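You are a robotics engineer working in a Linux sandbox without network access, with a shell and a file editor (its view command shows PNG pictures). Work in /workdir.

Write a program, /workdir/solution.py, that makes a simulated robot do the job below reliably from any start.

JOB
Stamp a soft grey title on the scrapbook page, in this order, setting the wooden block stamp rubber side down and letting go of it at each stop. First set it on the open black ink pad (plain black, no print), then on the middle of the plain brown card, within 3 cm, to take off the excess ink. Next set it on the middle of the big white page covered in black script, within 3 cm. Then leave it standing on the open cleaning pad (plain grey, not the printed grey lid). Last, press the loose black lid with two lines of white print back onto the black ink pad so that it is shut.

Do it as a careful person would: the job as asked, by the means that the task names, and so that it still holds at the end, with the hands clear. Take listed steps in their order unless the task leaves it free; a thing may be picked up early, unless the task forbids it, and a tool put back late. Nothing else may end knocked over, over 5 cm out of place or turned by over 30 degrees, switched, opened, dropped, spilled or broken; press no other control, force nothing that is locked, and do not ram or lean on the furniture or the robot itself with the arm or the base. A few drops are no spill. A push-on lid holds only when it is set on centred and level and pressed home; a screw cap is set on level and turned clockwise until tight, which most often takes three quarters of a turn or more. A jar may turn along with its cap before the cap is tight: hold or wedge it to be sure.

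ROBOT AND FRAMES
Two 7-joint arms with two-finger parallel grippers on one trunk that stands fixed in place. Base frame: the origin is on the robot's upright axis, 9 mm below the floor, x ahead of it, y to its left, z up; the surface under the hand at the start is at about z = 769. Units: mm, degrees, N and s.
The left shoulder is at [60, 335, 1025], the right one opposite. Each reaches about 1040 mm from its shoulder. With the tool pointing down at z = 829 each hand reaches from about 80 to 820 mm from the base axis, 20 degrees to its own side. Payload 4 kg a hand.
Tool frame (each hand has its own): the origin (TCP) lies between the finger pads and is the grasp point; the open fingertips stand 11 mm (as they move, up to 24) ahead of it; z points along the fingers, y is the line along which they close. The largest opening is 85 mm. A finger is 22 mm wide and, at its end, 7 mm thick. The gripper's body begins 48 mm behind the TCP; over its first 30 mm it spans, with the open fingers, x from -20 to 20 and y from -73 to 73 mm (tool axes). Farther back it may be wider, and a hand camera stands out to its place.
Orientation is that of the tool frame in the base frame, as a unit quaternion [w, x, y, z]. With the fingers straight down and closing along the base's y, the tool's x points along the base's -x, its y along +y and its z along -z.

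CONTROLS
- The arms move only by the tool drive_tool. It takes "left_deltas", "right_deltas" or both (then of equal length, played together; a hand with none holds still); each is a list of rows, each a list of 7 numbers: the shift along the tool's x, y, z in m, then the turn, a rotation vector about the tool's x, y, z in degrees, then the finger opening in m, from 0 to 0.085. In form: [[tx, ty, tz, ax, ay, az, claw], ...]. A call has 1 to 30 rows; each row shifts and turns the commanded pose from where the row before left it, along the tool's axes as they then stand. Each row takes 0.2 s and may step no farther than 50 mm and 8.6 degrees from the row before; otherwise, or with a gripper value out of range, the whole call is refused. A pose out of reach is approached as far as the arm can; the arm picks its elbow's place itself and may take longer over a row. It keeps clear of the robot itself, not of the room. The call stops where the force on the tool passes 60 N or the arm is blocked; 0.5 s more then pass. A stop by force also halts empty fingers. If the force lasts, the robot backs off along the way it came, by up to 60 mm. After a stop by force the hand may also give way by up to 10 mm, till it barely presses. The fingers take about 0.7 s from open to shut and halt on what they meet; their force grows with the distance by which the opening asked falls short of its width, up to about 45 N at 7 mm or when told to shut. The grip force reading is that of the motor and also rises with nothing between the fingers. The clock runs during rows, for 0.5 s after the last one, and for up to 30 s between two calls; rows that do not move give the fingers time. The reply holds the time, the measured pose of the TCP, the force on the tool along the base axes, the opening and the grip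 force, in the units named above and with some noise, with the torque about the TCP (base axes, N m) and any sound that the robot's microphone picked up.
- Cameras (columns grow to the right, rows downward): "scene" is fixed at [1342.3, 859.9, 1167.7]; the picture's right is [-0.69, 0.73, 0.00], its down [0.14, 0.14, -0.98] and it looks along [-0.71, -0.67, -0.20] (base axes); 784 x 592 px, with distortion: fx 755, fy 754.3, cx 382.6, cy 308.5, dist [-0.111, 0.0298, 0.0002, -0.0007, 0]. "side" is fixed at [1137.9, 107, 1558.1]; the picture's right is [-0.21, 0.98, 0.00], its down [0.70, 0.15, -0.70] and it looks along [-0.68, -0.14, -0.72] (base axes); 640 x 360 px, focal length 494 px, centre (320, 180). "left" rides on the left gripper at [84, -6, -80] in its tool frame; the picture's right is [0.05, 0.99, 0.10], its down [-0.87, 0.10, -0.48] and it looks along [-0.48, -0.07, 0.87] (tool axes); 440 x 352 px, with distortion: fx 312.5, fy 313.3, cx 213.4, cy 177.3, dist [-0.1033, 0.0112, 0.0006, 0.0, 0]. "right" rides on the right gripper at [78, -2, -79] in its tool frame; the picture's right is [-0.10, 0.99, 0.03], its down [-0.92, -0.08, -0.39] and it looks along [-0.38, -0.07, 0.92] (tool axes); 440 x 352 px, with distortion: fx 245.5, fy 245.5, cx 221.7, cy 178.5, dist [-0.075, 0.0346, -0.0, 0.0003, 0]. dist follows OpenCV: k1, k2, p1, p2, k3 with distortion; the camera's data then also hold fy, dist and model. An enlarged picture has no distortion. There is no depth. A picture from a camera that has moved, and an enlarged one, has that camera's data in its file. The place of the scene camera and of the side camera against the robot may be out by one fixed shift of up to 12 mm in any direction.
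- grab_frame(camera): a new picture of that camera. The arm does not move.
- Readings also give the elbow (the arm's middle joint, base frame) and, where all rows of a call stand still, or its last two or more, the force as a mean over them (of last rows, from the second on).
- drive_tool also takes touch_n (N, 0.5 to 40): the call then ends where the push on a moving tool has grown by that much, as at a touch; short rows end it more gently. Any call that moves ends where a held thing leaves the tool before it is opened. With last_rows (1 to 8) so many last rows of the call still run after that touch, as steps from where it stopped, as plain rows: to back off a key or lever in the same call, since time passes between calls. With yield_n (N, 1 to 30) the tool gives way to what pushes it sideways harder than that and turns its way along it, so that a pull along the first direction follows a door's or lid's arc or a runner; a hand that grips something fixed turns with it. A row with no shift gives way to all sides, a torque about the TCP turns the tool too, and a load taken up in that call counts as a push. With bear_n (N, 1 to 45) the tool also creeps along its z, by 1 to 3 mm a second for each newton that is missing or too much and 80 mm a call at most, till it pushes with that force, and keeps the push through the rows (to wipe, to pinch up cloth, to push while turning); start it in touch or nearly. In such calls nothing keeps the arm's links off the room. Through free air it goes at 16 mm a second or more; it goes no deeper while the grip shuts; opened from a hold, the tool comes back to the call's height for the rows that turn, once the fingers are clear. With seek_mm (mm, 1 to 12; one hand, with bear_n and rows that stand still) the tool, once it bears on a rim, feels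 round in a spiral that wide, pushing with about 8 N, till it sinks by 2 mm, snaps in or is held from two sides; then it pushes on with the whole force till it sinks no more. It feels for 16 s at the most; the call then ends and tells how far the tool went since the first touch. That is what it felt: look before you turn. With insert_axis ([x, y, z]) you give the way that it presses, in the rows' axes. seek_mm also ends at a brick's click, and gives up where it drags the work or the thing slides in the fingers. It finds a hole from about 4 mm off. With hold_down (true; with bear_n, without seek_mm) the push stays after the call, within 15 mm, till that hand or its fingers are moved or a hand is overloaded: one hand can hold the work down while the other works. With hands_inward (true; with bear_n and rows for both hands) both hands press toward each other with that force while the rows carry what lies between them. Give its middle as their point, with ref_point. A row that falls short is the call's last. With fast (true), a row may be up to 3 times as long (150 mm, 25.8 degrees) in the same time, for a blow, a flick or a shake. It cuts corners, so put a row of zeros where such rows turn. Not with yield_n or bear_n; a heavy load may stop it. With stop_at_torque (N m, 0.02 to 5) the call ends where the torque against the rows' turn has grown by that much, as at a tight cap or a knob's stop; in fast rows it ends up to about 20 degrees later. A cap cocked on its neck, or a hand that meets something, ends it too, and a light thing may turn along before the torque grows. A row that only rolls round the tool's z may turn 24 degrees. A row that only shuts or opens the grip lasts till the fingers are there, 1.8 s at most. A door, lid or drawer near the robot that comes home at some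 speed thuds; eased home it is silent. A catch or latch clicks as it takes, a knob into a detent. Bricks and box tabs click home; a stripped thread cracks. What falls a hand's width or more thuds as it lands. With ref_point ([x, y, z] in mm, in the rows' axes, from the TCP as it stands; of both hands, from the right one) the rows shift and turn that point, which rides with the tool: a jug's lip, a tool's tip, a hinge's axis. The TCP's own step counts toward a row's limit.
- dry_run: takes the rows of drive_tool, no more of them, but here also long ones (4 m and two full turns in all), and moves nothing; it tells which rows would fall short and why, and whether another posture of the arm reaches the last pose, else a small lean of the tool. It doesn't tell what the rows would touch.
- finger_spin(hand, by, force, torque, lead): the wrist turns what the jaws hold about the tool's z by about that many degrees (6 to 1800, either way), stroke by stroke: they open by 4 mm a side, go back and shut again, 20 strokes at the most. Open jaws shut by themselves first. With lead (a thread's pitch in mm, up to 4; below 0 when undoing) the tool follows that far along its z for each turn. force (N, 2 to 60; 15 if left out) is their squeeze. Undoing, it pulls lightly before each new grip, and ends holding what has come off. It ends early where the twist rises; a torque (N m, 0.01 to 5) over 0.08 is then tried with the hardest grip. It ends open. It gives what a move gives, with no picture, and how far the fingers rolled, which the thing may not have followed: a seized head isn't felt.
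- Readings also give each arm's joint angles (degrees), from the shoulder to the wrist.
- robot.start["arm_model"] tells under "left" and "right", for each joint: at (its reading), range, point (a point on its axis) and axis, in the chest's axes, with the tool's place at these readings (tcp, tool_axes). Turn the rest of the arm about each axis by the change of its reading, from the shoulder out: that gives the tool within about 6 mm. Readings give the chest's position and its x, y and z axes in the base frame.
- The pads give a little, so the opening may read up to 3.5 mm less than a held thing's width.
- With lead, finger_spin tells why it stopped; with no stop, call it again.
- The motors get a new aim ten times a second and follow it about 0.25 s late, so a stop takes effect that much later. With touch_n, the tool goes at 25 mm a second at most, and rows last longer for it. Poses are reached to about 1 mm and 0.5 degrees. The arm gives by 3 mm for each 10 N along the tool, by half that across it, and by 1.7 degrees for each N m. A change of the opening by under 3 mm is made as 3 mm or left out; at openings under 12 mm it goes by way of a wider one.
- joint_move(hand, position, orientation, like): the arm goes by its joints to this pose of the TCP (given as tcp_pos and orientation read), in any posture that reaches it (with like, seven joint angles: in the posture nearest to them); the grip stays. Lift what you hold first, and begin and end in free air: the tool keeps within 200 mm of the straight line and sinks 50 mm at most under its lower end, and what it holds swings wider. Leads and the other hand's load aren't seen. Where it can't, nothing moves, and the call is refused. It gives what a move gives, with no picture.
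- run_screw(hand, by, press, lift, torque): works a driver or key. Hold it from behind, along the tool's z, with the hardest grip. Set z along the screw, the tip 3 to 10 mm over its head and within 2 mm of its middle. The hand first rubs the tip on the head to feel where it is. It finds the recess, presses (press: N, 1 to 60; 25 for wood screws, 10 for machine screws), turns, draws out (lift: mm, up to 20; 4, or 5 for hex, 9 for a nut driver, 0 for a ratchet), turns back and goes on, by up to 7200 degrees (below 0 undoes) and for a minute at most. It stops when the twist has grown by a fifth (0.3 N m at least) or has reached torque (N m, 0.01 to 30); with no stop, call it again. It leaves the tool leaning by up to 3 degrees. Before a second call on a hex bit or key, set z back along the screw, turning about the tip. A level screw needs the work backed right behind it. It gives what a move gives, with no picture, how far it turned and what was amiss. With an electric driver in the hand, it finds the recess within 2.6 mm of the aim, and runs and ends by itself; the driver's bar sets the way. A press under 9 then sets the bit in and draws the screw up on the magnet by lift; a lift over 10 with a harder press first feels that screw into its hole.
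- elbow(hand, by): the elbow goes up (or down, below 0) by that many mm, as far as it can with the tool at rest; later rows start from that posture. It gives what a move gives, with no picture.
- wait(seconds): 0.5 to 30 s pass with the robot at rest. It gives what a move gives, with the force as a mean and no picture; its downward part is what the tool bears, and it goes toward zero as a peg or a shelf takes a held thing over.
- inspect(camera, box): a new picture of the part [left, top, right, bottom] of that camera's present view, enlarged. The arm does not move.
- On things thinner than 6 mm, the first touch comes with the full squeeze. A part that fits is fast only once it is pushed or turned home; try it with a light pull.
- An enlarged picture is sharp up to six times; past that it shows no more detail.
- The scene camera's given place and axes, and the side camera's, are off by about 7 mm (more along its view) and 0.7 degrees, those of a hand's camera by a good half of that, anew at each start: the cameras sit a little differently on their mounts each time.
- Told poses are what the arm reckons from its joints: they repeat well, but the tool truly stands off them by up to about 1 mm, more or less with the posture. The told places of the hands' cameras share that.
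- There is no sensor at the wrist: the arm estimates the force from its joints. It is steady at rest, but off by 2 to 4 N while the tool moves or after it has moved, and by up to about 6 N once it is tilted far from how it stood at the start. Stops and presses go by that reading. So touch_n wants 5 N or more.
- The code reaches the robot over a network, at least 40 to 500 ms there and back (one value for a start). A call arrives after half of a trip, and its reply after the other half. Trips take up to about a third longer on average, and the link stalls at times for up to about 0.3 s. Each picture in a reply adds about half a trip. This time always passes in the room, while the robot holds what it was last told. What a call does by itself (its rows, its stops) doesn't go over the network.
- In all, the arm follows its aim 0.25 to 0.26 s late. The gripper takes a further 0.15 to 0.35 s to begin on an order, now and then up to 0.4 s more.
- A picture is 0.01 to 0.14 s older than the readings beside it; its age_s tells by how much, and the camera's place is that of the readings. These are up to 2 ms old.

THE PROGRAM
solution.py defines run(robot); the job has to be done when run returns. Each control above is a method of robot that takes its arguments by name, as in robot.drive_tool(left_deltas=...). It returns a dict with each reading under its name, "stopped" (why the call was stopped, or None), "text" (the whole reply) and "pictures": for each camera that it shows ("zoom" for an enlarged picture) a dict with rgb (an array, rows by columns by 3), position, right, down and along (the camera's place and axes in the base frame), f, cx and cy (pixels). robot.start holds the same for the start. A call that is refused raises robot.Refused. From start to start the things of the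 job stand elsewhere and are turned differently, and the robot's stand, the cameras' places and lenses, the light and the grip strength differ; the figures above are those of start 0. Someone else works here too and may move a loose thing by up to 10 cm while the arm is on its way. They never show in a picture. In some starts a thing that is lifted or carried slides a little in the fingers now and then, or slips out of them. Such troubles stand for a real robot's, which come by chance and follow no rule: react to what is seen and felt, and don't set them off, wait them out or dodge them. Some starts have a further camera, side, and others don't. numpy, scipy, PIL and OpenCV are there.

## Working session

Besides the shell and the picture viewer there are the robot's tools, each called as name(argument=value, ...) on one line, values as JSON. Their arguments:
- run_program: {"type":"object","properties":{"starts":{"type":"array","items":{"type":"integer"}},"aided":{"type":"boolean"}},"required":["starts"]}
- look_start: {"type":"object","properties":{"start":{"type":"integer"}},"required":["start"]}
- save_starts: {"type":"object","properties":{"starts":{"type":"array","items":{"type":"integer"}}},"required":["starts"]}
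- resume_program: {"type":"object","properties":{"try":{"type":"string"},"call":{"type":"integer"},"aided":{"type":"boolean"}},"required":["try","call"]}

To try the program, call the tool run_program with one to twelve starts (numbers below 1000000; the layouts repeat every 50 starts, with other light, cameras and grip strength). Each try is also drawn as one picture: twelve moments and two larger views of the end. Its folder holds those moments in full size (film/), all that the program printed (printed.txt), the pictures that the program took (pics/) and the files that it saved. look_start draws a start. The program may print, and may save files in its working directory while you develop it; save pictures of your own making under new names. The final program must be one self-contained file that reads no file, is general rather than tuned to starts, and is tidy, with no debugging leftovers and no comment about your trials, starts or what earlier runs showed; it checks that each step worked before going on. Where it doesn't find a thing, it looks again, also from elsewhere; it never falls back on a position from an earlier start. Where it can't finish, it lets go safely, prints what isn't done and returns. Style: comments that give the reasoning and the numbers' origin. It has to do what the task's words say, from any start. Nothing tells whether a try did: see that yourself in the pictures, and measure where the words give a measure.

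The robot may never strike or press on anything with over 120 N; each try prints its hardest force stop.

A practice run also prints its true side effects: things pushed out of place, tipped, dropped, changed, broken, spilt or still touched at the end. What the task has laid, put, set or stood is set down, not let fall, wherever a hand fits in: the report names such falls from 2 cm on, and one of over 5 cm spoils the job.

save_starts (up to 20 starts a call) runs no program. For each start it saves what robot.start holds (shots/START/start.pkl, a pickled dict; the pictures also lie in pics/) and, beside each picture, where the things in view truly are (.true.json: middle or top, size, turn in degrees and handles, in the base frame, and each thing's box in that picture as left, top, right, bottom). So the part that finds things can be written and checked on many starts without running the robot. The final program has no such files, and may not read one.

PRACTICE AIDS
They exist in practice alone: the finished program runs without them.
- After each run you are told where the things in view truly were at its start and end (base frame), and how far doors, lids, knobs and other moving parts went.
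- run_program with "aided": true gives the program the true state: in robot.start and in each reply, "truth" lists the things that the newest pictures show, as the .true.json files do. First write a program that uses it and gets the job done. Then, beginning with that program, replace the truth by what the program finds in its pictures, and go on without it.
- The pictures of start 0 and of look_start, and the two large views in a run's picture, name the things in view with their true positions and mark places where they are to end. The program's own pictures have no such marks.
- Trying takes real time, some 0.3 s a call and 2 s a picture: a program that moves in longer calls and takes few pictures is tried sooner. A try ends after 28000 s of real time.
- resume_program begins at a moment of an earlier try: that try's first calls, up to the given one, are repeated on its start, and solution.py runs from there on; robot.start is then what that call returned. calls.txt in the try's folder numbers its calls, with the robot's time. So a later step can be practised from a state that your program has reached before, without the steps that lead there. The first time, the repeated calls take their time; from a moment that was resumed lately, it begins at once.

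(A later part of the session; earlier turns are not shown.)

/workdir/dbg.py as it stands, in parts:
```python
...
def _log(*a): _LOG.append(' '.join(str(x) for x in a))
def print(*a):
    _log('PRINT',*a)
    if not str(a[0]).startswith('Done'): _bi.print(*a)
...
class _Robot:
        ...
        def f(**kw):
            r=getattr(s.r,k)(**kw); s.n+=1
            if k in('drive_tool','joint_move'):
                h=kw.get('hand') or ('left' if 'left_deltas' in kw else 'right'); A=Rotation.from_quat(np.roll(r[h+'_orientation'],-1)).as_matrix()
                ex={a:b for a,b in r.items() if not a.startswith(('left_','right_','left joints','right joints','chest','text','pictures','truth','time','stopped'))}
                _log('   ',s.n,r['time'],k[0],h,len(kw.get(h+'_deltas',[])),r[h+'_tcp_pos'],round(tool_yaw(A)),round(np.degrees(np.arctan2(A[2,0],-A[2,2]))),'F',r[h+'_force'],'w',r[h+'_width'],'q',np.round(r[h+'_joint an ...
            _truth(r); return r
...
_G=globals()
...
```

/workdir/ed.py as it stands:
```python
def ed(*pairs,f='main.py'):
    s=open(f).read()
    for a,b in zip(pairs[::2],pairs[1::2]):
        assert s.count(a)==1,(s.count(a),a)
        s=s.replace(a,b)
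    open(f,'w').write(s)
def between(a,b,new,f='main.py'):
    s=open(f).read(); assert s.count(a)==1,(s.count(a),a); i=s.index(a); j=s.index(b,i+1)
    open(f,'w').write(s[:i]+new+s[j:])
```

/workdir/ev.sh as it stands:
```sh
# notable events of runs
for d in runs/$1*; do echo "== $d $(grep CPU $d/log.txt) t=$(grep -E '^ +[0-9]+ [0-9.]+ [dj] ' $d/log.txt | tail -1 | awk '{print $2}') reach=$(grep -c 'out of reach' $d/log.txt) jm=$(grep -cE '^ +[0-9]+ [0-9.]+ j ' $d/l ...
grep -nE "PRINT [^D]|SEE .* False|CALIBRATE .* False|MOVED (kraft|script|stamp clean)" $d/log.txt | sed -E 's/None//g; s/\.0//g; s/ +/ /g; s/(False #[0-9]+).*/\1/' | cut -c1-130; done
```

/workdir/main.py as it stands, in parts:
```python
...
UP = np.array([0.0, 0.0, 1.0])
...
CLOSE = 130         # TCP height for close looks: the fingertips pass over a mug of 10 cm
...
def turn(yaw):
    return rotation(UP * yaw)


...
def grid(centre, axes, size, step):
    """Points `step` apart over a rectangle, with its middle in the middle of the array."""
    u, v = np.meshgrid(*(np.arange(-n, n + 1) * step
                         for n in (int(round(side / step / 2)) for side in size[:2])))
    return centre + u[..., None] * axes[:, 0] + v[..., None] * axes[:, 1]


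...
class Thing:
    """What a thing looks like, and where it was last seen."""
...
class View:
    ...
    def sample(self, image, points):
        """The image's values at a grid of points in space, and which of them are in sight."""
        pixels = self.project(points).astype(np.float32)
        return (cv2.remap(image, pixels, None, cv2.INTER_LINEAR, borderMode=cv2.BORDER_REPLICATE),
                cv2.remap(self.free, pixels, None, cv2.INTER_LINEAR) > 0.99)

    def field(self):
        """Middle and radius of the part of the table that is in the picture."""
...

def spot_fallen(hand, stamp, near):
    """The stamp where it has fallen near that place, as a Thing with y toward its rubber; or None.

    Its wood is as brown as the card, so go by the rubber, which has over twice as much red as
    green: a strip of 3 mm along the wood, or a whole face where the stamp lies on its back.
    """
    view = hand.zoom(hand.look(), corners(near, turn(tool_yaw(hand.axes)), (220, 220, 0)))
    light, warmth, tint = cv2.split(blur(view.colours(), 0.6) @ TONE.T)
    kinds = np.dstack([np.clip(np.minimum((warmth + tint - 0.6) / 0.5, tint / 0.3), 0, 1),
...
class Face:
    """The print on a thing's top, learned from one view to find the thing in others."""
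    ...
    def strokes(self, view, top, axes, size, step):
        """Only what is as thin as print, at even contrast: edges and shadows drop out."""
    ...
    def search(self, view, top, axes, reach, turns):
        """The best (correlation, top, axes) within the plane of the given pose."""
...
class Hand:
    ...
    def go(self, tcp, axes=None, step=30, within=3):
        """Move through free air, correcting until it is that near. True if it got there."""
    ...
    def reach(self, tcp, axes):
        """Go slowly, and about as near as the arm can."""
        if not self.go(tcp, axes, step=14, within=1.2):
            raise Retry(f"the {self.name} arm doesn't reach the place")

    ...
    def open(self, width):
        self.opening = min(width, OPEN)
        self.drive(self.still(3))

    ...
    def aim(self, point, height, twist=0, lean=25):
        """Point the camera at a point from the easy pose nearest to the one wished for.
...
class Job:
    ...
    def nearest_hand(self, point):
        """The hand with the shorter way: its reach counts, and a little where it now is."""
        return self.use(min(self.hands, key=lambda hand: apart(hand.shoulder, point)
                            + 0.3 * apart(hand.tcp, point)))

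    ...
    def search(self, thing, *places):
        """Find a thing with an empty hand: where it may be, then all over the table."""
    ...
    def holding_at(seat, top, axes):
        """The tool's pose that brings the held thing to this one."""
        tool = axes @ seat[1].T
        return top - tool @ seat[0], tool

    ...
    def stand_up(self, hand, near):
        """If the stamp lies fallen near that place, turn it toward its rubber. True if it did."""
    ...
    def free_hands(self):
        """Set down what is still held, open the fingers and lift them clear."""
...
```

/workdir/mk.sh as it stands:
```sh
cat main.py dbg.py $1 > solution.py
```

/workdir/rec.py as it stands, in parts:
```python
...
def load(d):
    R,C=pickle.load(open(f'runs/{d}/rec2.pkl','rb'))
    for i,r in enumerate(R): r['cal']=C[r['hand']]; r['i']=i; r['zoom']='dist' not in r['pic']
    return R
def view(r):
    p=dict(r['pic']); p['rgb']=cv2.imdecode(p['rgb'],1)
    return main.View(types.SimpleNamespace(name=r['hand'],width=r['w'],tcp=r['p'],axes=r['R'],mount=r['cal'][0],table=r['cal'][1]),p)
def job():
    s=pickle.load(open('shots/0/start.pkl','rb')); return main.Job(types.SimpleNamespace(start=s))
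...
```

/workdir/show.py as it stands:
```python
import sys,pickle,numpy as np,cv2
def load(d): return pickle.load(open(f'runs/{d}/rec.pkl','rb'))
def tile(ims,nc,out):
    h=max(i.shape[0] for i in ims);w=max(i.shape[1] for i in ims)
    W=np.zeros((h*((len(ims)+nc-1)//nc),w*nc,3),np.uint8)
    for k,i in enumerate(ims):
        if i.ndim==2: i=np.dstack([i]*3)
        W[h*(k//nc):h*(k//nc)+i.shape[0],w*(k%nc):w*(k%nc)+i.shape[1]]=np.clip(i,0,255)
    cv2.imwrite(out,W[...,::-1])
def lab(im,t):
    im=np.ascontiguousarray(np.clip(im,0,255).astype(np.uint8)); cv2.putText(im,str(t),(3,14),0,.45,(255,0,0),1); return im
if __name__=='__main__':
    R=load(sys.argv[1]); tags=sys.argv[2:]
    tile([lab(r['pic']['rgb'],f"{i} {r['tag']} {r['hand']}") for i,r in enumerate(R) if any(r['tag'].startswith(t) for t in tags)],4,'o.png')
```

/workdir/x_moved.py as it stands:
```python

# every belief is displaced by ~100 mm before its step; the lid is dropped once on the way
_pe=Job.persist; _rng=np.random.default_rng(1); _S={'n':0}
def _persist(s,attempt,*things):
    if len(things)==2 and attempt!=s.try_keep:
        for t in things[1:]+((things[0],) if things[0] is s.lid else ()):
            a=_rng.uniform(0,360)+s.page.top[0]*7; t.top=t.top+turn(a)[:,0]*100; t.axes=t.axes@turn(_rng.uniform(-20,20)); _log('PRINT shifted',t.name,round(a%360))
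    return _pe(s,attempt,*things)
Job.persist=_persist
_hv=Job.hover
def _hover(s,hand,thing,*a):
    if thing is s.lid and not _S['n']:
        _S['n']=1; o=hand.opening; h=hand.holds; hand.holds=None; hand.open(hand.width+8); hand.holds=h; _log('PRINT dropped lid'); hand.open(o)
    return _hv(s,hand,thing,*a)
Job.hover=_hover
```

run_program(starts=[9,11,12], aided=true)

```text
start 9: the program ran to its end; ended at 510 s after 344 calls; force stops 0; side effects: none; picture: runs/020_start9/film.png
truly, at the start (base frame, mm): road trip stamp middle [470.0, 5.0, 776.0], turned 42.0 degrees; black ink pad middle [654.0, -4.0, 769.0], turned 45.0 degrees; kraft card middle [536.0, -440.0, 763.0], its own corners [[483.0, -404.0, 763.0], [487.0, -481.0, 763.0], [588.0, -476.0, 763.0], [585.0, -400.0, 763.0]], 100% lying open; script scrapbook page middle [606.0, -222.0, 763.0], its own corners [[453.0, -70.0, 763.0], [454.0, -375.0, 763.0], [759.0, -374.0, 763.0], [758.0, -69.0, 763.0]], 100% lying open; stamp cleaning pad middle [755.0, -252.0, 769.0], turned 71.0 degrees; paper burnisher middle [500.0, 73.0, 766.0], turned 8.0 degrees; mint card middle [478.0, 180.0, 763.0], its own corners [[426.0, 216.0, 763.0], [429.0, 140.0, 763.0], [531.0, 145.0, 763.0], [527.0, 221.0, 763.0]], 100% lying open; glue stick cap middle [560.0, 341.0, 843.0], turned -74.0 degrees; ink dauber middle [429.0, 345.0, 791.0], turned -90.0 degrees; glue stick middle [560.0, 341.0, 803.0], turned -74.0 degrees; pink dotted paper middle [641.0, 199.0, 764.0], its own corners [[558.0, 267.0, 764.0], [573.0, 115.0, 764.0], [725.0, 130.0, 764.0], [710.0, 282.0, 764.0]], 100% lying open; green sprig paper middle [647.0, 207.0, 764.0], its own corners [[570.0, 282.0, 764.0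], [572.0, 129.0, 764.0], [725.0, 131.0, 764.0], [723.0, 284.0, 764.0]], 100% lying open; yellow check paper middle [653.0, 214.0, 763.0], its own corners [[583.0, 296.0, 763.0], [572.0, 144.0, 763.0], [724.0, 133.0, 763.0], [735.0, 285.0, 763.0]], 100% lying open; embossing crank middle [669.0, 389.0, 886.0], turned to 0.0 degrees (shut 0.0, open 1440.0); black ink pad lid middle [768.0, 19.0, 767.0], turned -90.0 degrees; coffee mug middle [691.0, -524.0, 810.0], turned -94.0 degrees
truly, at the end (base frame, mm): road trip stamp middle [754.0, -253.0, 788.0], turned 61.0 degrees; black ink pad middle [657.0, -4.0, 769.0], turned 45.0 degrees; kraft card middle [535.0, -440.0, 763.0], its own corners [[482.0, -405.0, 763.0], [486.0, -481.0, 763.0], [587.0, -476.0, 763.0], [583.0, -400.0, 763.0]], 100% lying open; script scrapbook page middle [606.0, -222.0, 763.0], its own corners [[453.0, -70.0, 763.0], [454.0, -375.0, 763.0], [759.0, -374.0, 763.0], [758.0, -69.0, 763.0]], 100% lying open; stamp cleaning pad middle [755.0, -252.0, 769.0], turned 71.0 degrees; embossing folder's lid middle [563.0, 494.0, 801.0], turned to -0.0 degrees (shut 0.0, open 110.0); embossing folder middle [567.0, 495.0, 796.0], slid to 0.0 (shut 0.0, open 200.0); embossing crank middle [669.0, 389.0, 886.0], turned to 0.0 degrees (shut 0.0, open 1440.0); yellow honeycomb tag middle [519.0, -589.0, 776.0], its own corners [[516.0, -572.0, 775.0], [509.0, -605.0, 777.0], [526.0, -607.0, 777.0], [526.0, -573.0, 775.0]], 100% lying open; floral die cut middle [492.0, -598.0, 777.0], its own corners [[485.0, -576.0, 777.0], [479.0, -617.0, 776.0], [498.0, -620.0, 777.0], [504.0, -578.0, 777.0]], 100% lying open; narrow paper strip middle [481.0, -595.0, 775.0], its own corners [[433.0, -582.0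, 774.0], [432.0, -590.0, 774.0], [530.0, -608.0, 775.0], [531.0, -600.0, 776.0]], 100% lying open; orange paper strip middle [515.0, -617.0, 777.0], its own corners [[468.0, -608.0, 777.0], [467.0, -619.0, 777.0], [562.0, -626.0, 776.0], [562.0, -615.0, 777.0]], 100% lying open; cream paper strip middle [574.0, -585.0, 775.0], its own corners [[499.0, -574.0, 775.0], [498.0, -590.0, 775.0], [650.0, -597.0, 775.0], [651.0, -580.0, 775.0]], 100% lying open; sage flowered scrap middle [446.0, -607.0, 774.0], its own corners [[429.0, -589.0, 773.0], [426.0, -621.0, 773.0], [462.0, -624.0, 775.0], [465.0, -592.0, 774.0]], 100% lying open; white square card middle [499.0, -636.0, 775.0], its own corners [[465.0, -594.0, 775.0], [457.0, -670.0, 775.0], [533.0, -678.0, 775.0], [541.0, -602.0, 776.0]], 100% lying open; glue stick cap middle [560.0, 341.0, 843.0], turned -74.0 degrees
truly, parts that move: embossing crank turns from 0 (shut) to 1440 (open) degrees: 0 at the start, 0 to 0 on the way, 0 at the end; embossing folder's lid turns from 0 (shut) to 110 (open) degrees: -0 at the start, -0 to -0 on the way, -0 at the end; embossing folder slides from 0 (shut) to 200 (open) mm: 0 at the start, 0 to 0 on the way, 0 at the end; paper pad's cover turns from 0 (shut) to 180 (open) degrees: -0 at the start, -0 to -0 on the way, -0 at the end; album cover turns from 0 (shut) to 180 (open) degrees: -0 at the start, -0 to -0 on the way, -0 at the end
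Trouble with the stamp: the page isn't where it was. Looking again.
Trouble with the black lid: it slipped out of the fingers. Looking again.

start 11: the program ran to its end; ended at 587 s after 336 calls; force stops 0; side effects: none; picture: runs/020_start11/film.png
truly, at the start (base frame, mm): road trip stamp middle [628.0, -72.0, 776.0], turned -178.0 degrees; black ink pad middle [544.0, -81.0, 769.0], turned 85.0 degrees; kraft card middle [498.0, -499.0, 763.0], its own corners [[445.0, -464.0, 763.0], [450.0, -540.0, 763.0], [551.0, -534.0, 763.0], [547.0, -458.0, 763.0]], 100% lying open; script scrapbook page middle [566.0, -280.0, 763.0], its own corners [[411.0, -130.0, 763.0], [416.0, -435.0, 763.0], [721.0, -430.0, 763.0], [716.0, -125.0, 763.0]], 100% lying open; stamp cleaning pad middle [935.0, -121.0, 769.0], turned -170.0 degrees; embossing crank middle [620.0, 331.0, 886.0], turned to 0.0 degrees (shut 0.0, open 1440.0); glue stick cap middle [492.0, 324.0, 843.0], turned -36.0 degrees; pink dotted paper middle [595.0, 141.0, 764.0], its own corners [[511.0, 208.0, 764.0], [528.0, 56.0, 764.0], [680.0, 74.0, 764.0], [662.0, 225.0, 764.0]], 100% lying open; green sprig paper middle [601.0, 149.0, 764.0], its own corners [[523.0, 223.0, 764.0], [527.0, 71.0, 764.0], [679.0, 75.0, 764.0], [675.0, 227.0, 764.0]], 100% lying open; yellow check paper middle [607.0, 157.0, 763.0], its own corners [[536.0, 238.0, 763.0], [526.0, 86.0, 763.0], [678.0, 76.0, 763.0], [688.0, 229.0, 763.0]], 100% lying open; glue stick middle [492.0, 324.0, 804.0], turned -36.0 degrees; mint card middle [432.0, 120.0, 763.0], its own corners [[379.0, 155.0, 763.0], [384.0, 79.0, 763.0], [485.0, 85.0, 763.0], [481.0, 161.0, 763.0]], 100% lying open; ink dauber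 middle [381.0, 285.0, 791.0], turned -89.0 degrees; paper burnisher middle [471.0, -11.0, 766.0], turned 17.0 degrees; blank gift tag middle [706.0, 288.0, 763.0], its own corners [[734.0, 311.0, 763.0], [666.0, 310.0, 763.0], [666.0, 265.0, 763.0], [735.0, 266.0, 763.0]], 100% lying open; embossing folder's lid middle [513.0, 436.0, 801.0], turned to -0.0 degrees (shut 0.0, open 110.0)
truly, at the end (base frame, mm): road trip stamp middle [935.0, -119.0, 788.0], turned -150.0 degrees; black ink pad middle [546.0, -82.0, 769.0], turned 85.0 degrees; kraft card middle [499.0, -499.0, 763.0], its own corners [[446.0, -464.0, 763.0], [450.0, -540.0, 763.0], [552.0, -534.0, 763.0], [547.0, -458.0, 763.0]], 100% lying open; script scrapbook page middle [566.0, -280.0, 763.0], its own corners [[411.0, -130.0, 763.0], [416.0, -435.0, 763.0], [721.0, -430.0, 763.0], [716.0, -125.0, 763.0]], 100% lying open; stamp cleaning pad middle [935.0, -121.0, 769.0], turned -170.0 degrees; embossing folder's lid middle [513.0, 436.0, 801.0], turned to -0.0 degrees (shut 0.0, open 110.0); embossing folder middle [516.0, 436.0, 796.0], slid to 0.0 (shut 0.0, open 200.0); embossing crank middle [620.0, 331.0, 886.0], turned to 0.0 degrees (shut 0.0, open 1440.0); yellow honeycomb tag middle [484.0, -648.0, 777.0], its own corners [[481.0, -631.0, 777.0], [474.0, -665.0, 778.0], [491.0, -666.0, 778.0], [490.0, -632.0, 777.0]], 100% lying open; cream paper strip middle [539.0, -644.0, 776.0], its own corners [[463.0, -633.0, 777.0], [463.0, -650.0, 776.0], [615.0, -654.0, 777.0], [616.0, -638.0, 777.0]], 100% lying open; glue stick cap middle [492.0, 324.0, 843.0], turned -36.0 degrees; embossing machine middle [619.0, 437.0, 820.0], turned -89.0 degrees; floral die cut middle [457.0, -657.0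, 778.0], its own corners [[450.0, -635.0, 778.0], [445.0, -677.0, 778.0], [464.0, -679.0, 778.0], [469.0, -638.0, 778.0]], 100% lying open; narrow paper strip middle [447.0, -655.0, 777.0], its own corners [[398.0, -642.0, 776.0], [397.0, -650.0, 776.0], [495.0, -667.0, 777.0], [497.0, -659.0, 777.0]], 100% lying open; coffee mug middle [655.0, -581.0, 810.0], turned -93.0 degrees; orange paper strip middle [480.0, -676.0, 778.0], its own corners [[433.0, -668.0, 779.0], [432.0, -679.0, 779.0], [527.0, -684.0, 778.0], [528.0, -673.0, 778.0]], 100% lying open
truly, parts that move: embossing crank turns from 0 (shut) to 1440 (open) degrees: 0 at the start, 0 to 0 on the way, 0 at the end; embossing folder's lid turns from 0 (shut) to 110 (open) degrees: -0 at the start, -0 to -0 on the way, -0 at the end; embossing folder slides from 0 (shut) to 200 (open) mm: 0 at the start, 0 to 0 on the way, 0 at the end; paper pad's cover turns from 0 (shut) to 180 (open) degrees: -0 at the start, -0 to -0 on the way, -0 at the end; punch lever turns from 0 (shut) to 12 (open) degrees: -0 at the start, -0 to -0 on the way, -0 at the end; album cover turns from 0 (shut) to 180 (open) degrees: -0 at the start, -0 to -0 on the way, -0 at the end
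Trouble with the stamp: the page isn't where it was. Looking again.
Trouble with the black lid: it slipped out of the fingers. Looking again.

start 12: the program ran to its end; ended at 618 s after 349 calls; force stops 0; side effects: none; picture: runs/020_start12/film.png
truly, at the start (base frame, mm): road trip stamp middle [697.0, -26.0, 781.0], turned 177.0 degrees; black ink pad middle [624.0, -91.0, 774.0], turned -39.0 degrees; kraft card middle [549.0, -539.0, 768.0], its own corners [[499.0, -499.0, 768.0], [498.0, -576.0, 768.0], [599.0, -578.0, 768.0], [601.0, -502.0, 768.0]], 100% lying open; script scrapbook page middle [635.0, -326.0, 768.0], its own corners [[493.0, -163.0, 768.0], [472.0, -467.0, 768.0], [776.0, -489.0, 768.0], [797.0, -184.0, 768.0]], 100% lying open; stamp cleaning pad middle [776.0, -235.0, 775.0], turned 150.0 degrees; ink dauber middle [499.0, 252.0, 796.0], turned -94.0 degrees; glue stick cap middle [640.0, 250.0, 848.0], turned -50.0 degrees; embossing crank middle [676.0, 274.0, 891.0], turned to 0.0 degrees (shut 0.0, open 1440.0); mint card middle [536.0, 84.0, 768.0], its own corners [[486.0, 123.0, 768.0], [484.0, 47.0, 768.0], [586.0, 45.0, 768.0], [588.0, 121.0, 768.0]], 100% lying open; glue stick middle [640.0, 250.0, 809.0], turned -50.0 degrees; paper burnisher middle [531.0, -11.0, 771.0], turned 22.0 degrees; embossing folder's lid middle [580.0, 390.0, 806.0], turned to -0.0 degrees (shut 0.0, open 110.0); embossing folder middle [584.0, 390.0, 801.0], slid to 0.0 (shut 0.0, open 200.0); pink dotted paper middle [700.0, 91.0, 769.0], its own corners [[622.0, 165.0, 769.0], [626.0, 12.0, 769.0], [778.0, 17.0, 769.0], [774.0, 169.0, 769.0]], 100% lying open; green sprig paper middle [707.0, 98.0, 769.0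], its own corners [[635.0, 179.0, 769.0], [626.0, 27.0, 769.0], [778.0, 18.0, 769.0], [787.0, 170.0, 769.0]], 100% lying open; yellow check paper middle [713.0, 106.0, 768.0], its own corners [[649.0, 192.0, 768.0], [627.0, 42.0, 768.0], [778.0, 19.0, 768.0], [800.0, 170.0, 768.0]], 100% lying open
truly, at the end (base frame, mm): road trip stamp middle [776.0, -235.0, 793.0], turned 150.0 degrees; black ink pad middle [627.0, -89.0, 774.0], turned -39.0 degrees; kraft card middle [548.0, -539.0, 768.0], its own corners [[498.0, -500.0, 768.0], [496.0, -576.0, 768.0], [598.0, -578.0, 768.0], [600.0, -502.0, 768.0]], 100% lying open; script scrapbook page middle [635.0, -326.0, 768.0], its own corners [[493.0, -164.0, 768.0], [472.0, -468.0, 768.0], [777.0, -489.0, 768.0], [797.0, -184.0, 768.0]], 100% lying open; stamp cleaning pad middle [776.0, -235.0, 775.0], turned 151.0 degrees; embossing folder's lid middle [580.0, 390.0, 806.0], turned to -0.0 degrees (shut 0.0, open 110.0); embossing folder middle [584.0, 390.0, 801.0], slid to 0.0 (shut 0.0, open 200.0); yellow honeycomb tag middle [522.0, -686.0, 782.0], its own corners [[521.0, -669.0, 782.0], [511.0, -701.0, 783.0], [527.0, -704.0, 783.0], [530.0, -670.0, 782.0]], 100% lying open; narrow paper strip middle [484.0, -689.0, 781.0], its own corners [[437.0, -672.0, 780.0], [435.0, -681.0, 780.0], [532.0, -705.0, 782.0], [534.0, -697.0, 782.0]], 100% lying open; floral die cut middle [494.0, -693.0, 783.0], its own corners [[489.0, -670.0, 783.0], [481.0, -711.0, 782.0], [499.0, -715.0, 783.0], [508.0, -674.0, 783.0]], 100% lying open; cream paper strip middle [577.0, -686.0, 781.0], its own corners [[503.0, -669.0, 781.0], [501.0, -685.0, 781.0], [652.0, -703.0, 781.0], [654.0, -686.0, 781.0]], 100% lying open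; sage flowered scrap middle [448.0, -699.0, 780.0], its own corners [[432.0, -680.0, 779.0], [427.0, -711.0, 779.0], [463.0, -717.0, 781.0], [468.0, -686.0, 781.0]], 100% lying open; orange paper strip middle [516.0, -713.0, 783.0], its own corners [[469.0, -701.0, 784.0], [468.0, -712.0, 783.0], [562.0, -725.0, 782.0], [564.0, -715.0, 783.0]], 100% lying open; long white offcut middle [364.0, -621.0, 767.0], its own corners [[361.0, -542.0, 767.0], [358.0, -700.0, 767.0], [367.0, -700.0, 767.0], [370.0, -542.0, 767.0]], 100% lying open; white square card middle [499.0, -731.0, 782.0], its own corners [[468.0, -687.0, 782.0], [455.0, -762.0, 781.0], [530.0, -776.0, 782.0], [543.0, -701.0, 782.0]], 100% lying open; coffee mug middle [699.0, -633.0, 815.0], turned -98.0 degrees
truly, parts that move: embossing crank turns from 0 (shut) to 1440 (open) degrees: 0 at the start, 0 to 0 on the way, 0 at the end; embossing folder's lid turns from 0 (shut) to 110 (open) degrees: -0 at the start, -0 to -0 on the way, -0 at the end; embossing folder slides from 0 (shut) to 200 (open) mm: 0 at the start, 0 to 0 on the way, 0 at the end; paper pad's cover turns from 0 (shut) to 180 (open) degrees: -0 at the start, -0 to -0 on the way, -0 at the end; album cover turns from 0 (shut) to 180 (open) degrees: -0 at the start, -0 to -0 on the way, -0 at the end
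Trouble with the stamp: the brown card isn't where it was. Looking again.
Trouble with the stamp: it doesn't stand on the middle. Looking again.
Trouble with the black lid: it slipped out of the fingers. Looking again.
```

```bash
cd /workdir && sh ev.sh 020 | cut -d: -f2- | sed -E 's/ #[0-9]+//' | uniq -c | sed -E 's/^ +//'
```

```text
1 == runs/020_start11 CPU 39 pics 134 t=587.0 reach=0 jm=0 gaps inf inf 1.34 0.39  snap=1
1 PRINT shifted ink pad 198
4 SEE ink pad False
1 PRINT shifted brown card 66
1 SEE brown card False
1 PRINT shifted page 126
6 SEE page False
1 PRINT Trouble with the stamp: the page isn't where it was. Looking again.
1 PRINT shifted cleaning pad 296
1 PRINT shifted ink pad 196
1 PRINT shifted black lid 269
3 SEE ink pad False
1 PRINT dropped lid
1 PRINT Trouble with the black lid: it slipped out of the fingers. Looking again.
1 == runs/020_start12 CPU 41 pics 139 t=617.6 reach=0 jm=1 gaps inf inf 1.28 0.51  snap=1
1 PRINT shifted ink pad 314
1 SEE ink pad False
1 PRINT shifted brown card 182
6 SEE brown card False
1 PRINT Trouble with the stamp: the brown card isn't where it was. Looking again.
1 PRINT shifted page 242
5 SEE page False
1 PRINT Trouble with the stamp: it doesn't stand on the middle. Looking again.
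1 PRINT shifted cleaning pad 293
1 SEE cleaning pad False
1 PRINT shifted ink pad 193
1 PRINT shifted black lid 266
1 PRINT dropped lid
1 PRINT Trouble with the black lid: it slipped out of the fingers. Looking again.
1 == runs/020_start9 CPU 41 pics 136 t=510.3 reach=0 jm=0 gaps inf inf 1.86 0.71  snap=1
1 PRINT shifted ink pad 120
1 PRINT shifted brown card 348
1 SEE brown card False
1 PRINT shifted page 48
6 SEE page False
1 PRINT Trouble with the stamp: the page isn't where it was. Looking again.
1 PRINT shifted cleaning pad 232
4 SEE cleaning pad False
1 PRINT shifted ink pad 132
1 PRINT shifted black lid 205
3 SEE ink pad False
1 PRINT dropped lid
1 PRINT Trouble with the black lid: it slipped out of the fingers. Looking again.
```

```bash
cd /workdir && for d in runs/01[89]* runs/020*; do echo $d $(grep -B1 "^SEE page" $d/log.txt | grep -v '^--' | awk '/^SEARCH/{s=$3} /^SEE/{printf "%s%s ", s, ($3=="True"?"+":"")}'); done; grep -E "^SEE page True|SEARCH_PAGE" runs/020_start12/log.txt | cut -c1-140
```

```text
runs/018_start26 0.88+ 0.83+
runs/018_start28 0.83+ 0.82+
runs/018_start3 0.85+ 0.82+
runs/018_start4 0.82+ 0.79+
runs/018_start5
runs/019_start20 0.88+ 0.81+
runs/019_start31 0.76+ 0.80+
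runs/019_start5 0.79+ 0.78+
runs/019_start6 0.83+ 0.77+
runs/019_start7 0.86+ 0.81+
runs/019_start8 0.82+ 0.82+
runs/020_start11 0.38 0.30 0.34 0.37 0.37 0.33 0.89+ 0.84+
runs/020_start12 0.36 0.31 0.36 0.34 0.36 0.41+ 0.41+ 0.41+ 0.42+ 0.41+ 0.40+
runs/020_start9 0.37 0.32 0.36 0.36 0.34 0.35 0.90+ 0.82+
SEARCH_PAGE [ 635.66 -327.67  768.98] ERR [ 0.66 -1.67  0.98] yaw 0.0 tilt 0.0/None
SEE page True #80 [ 565.74 -388.01  768.98] ((-3.1), (0.0), (0.0)) ERR [-69.26 -62.01   0.98] yaw 0.0 tilt 0.0/None
SEE page True #81 [ 566.01 -386.99  768.98] ((-3.1), (0.0), (0.0)) ERR [-68.99 -60.99   0.98] yaw 0.0 tilt 0.0/None
SEE page True #88 [ 590.58 -405.56  768.98] ((-3.1), (0.0), (0.0)) ERR [-44.42 -79.56   0.98] yaw 0.0 tilt 0.0/None
SEE page True #93 [ 615.75 -407.79  768.98] ((-3.1), (0.0), (0.0)) ERR [-19.25 -81.79   0.98] yaw 0.0 tilt 0.0/None
SEE page True #94 [ 616.21 -407.41  768.98] ((-3.1), (0.0), (0.0)) ERR [-18.79 -81.41   0.98] yaw 0.0 tilt 0.0/None
SEE page True #101 [ 616.45 -407.21  768.98] ((-3.1), (0.0), (0.0)) ERR [-18.55 -81.21   0.98] yaw 0.0 tilt 0.0/None
```

```bash
cd /workdir && cat > t7.py <<'E'
from rec import *
from main import *
import sys
for d in sys.argv[1:]:
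    R=load(d); J=job(); P=[r for r in R if r['tag']=='page'][3]; S=[r for r in R if r['tag']=='see page']
    J.page.top,J.page.axes=S[0]['known']['page']; F=Face(view(P),J.page,(110,110)); out=[]
    # full view, and the same with the sight of a lookout picture
    v=view(P); im=F.strokes(v,J.page.top,J.page.axes,(340,340),.8)
    for m in (np.ones_like(F.coarse),view(S[0]).sample(view(S[0]).grey,grid(J.page.top,J.page.axes,(110,110),.8))[1].astype(np.float32)):
        p=F.coarse*m; sc=cv2.matchTemplate(im,p,cv2.TM_CCORR)/np.sqrt((F.coarse**2).sum()*np.maximum(cv2.matchTemplate(im**2,m,cv2.TM_CCORR),(F.coarse**2).sum()/5))
        for k in range(3):
            _,s,_,at=cv2.minMaxLoc(sc); cv2.circle(sc,at,8,0,-1); out.append(f"{s:.2f}@{np.round((np.array(at)-len(sc)//2)*.8).astype(int).tolist()}")
    print(d,*out)
E
python3 t7.py 018_start{28,26,3,4} 019_start{5,6,7,8,20,31}
```

```text
018_start28 0.97@[0, 0] 0.47@[51, 68] 0.46@[51, 24] 0.91@[0, 0] 0.45@[51, 67] 0.43@[-12, -81]
018_start26 0.99@[0, 0] 0.40@[90, -66] 0.40@[-90, -27] 0.97@[0, 0] 0.39@[90, -66] 0.39@[-90, -27]
018_start3 0.99@[0, 0] 0.42@[104, 67] 0.42@[-90, 2] 0.96@[0, 0] 0.41@[104, 67] 0.41@[-90, 2]
018_start4 0.99@[0, 0] 0.50@[90, -69] 0.48@[-14, -81] 0.98@[0, 0] 0.49@[90, -69] 0.48@[-14, -81]
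019_start5 0.98@[0, 0] 0.49@[-14, -80] 0.49@[-39, -81] 0.94@[0, 0] 0.47@[-14, -81] 0.47@[38, -18]
019_start6 0.98@[0, 0] 0.47@[106, 112] 0.46@[102, -73] 0.98@[0, 0] 0.47@[106, 111] 0.46@[102, -73]
019_start7 0.98@[0, 0] 0.42@[-14, -81] 0.42@[90, -68] 0.95@[0, 0] 0.42@[-14, -81] 0.41@[90, -68]
019_start8 0.98@[0, 0] 0.36@[89, -68] 0.35@[-90, 3] 0.91@[0, 0] 0.34@[40, 52] 0.33@[89, -68]
019_start20 0.99@[0, 0] 0.47@[92, -66] 0.45@[39, -17] 0.97@[0, 0] 0.46@[92, -66] 0.44@[39, -17]
019_start31 0.98@[0, 0] 0.49@[91, -66] 0.48@[51, 68] 0.90@[0, 0] 0.46@[52, 24] 0.46@[-51, -96]
```

```bash
cd /workdir && python3 - <<'E'
from ed import *
between('''        if thing is self.page:  # its words repeat''','''        middle, radius = view.field()
        score, top, axes = max(''','''        if thing is self.page:
            # Its words repeat, so a wrong place can match by 0.5; the right one does by 0.8.
            turns = np.arange(-9, 10, 1.5)
            score, top, axes = thing.face.search(view, thing.top, thing.axes, 25, turns)
            if score > 0.6:
                thing.top, thing.axes = np.r_[top[:2], view.hand.table], axes
            return score > 0.6
''')
E
cat > x_topple.py <<'E'

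# the stamp is toppled or dropped on an edge before each step
_pe=Job.persist; _S={'k':0,'drop':None}; _sf=spot_fallen
def _fake(s,f,where):
    keep=s.map.bare,s.pad.top,s.blocks; s.map.bare=[where]; s.pad.top=where+[150,0,0]; s.blocks=[s.stamp]; _G['spot_fallen']=lambda *a:f
    try: s.stand_up(s.nearest_hand(f.top),f.top)
    except Exception as e: print('setup',repr(e)); s.free_hands()
    s.map.bare,s.pad.top,s.blocks=keep; _G['spot_fallen']=_sf
def _persist(s,attempt,*things):
    if attempt==s.try_stamp:
        st=s.stamp; v=int(s.page.top[0]//4)%2; n=_S['k']; _S['k']+=1
        kind=(('drop','side','end','drop'),('drop','back','side','drop'))[v][n]; where=s.page.top+[(0,0,0),(-60,80,0),(-80,-60,0),(0,0,0)][n]
        _log('PRINT ==== '+kind)
        if kind=='drop': _S['drop']=things[1]
        else:
            _fake(s,Thing('stamp',(24,44,26),top=st.top,axes=st.axes@turn(90)) if kind=='end' else Thing('stamp',(44,24,26),top=st.top,axes=st.axes@turn(180*v)),where)
            if kind=='back':
                h=s.nearest_hand(st.top); h.aim(st.top,CLOSE); f=_sf(h,st,st.top); f.axes=f.axes@turn(180); _fake(s,f,where)
    return _pe(s,attempt,*things)
Job.persist=_persist
_hv=Job.hover
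def _hover(s,hand,thing,seat,top,level):
    t=_S['drop']
    if t:
        _S['drop']=None; k=1 if abs(level[:,1]@t.axes[:,1])>.7 else 0; d=t.axes[:,k]*(t.size[k]/2+2)*np.sign((hand.shoulder-top)@t.axes[:,k])
        hand.reach(*s.holding_at(seat,top+d+UP*10,level)); o=hand.opening; h=hand.holds; hand.holds=None; hand.open(hand.width+30); hand.go(hand.tcp+UP*40); hand.holds=h; hand.open(o)
    return _hv(s,hand,thing,seat,top,level)
Job.hover=_hover
E
sh mk.sh x_topple.py
```

```text
(no output)
```

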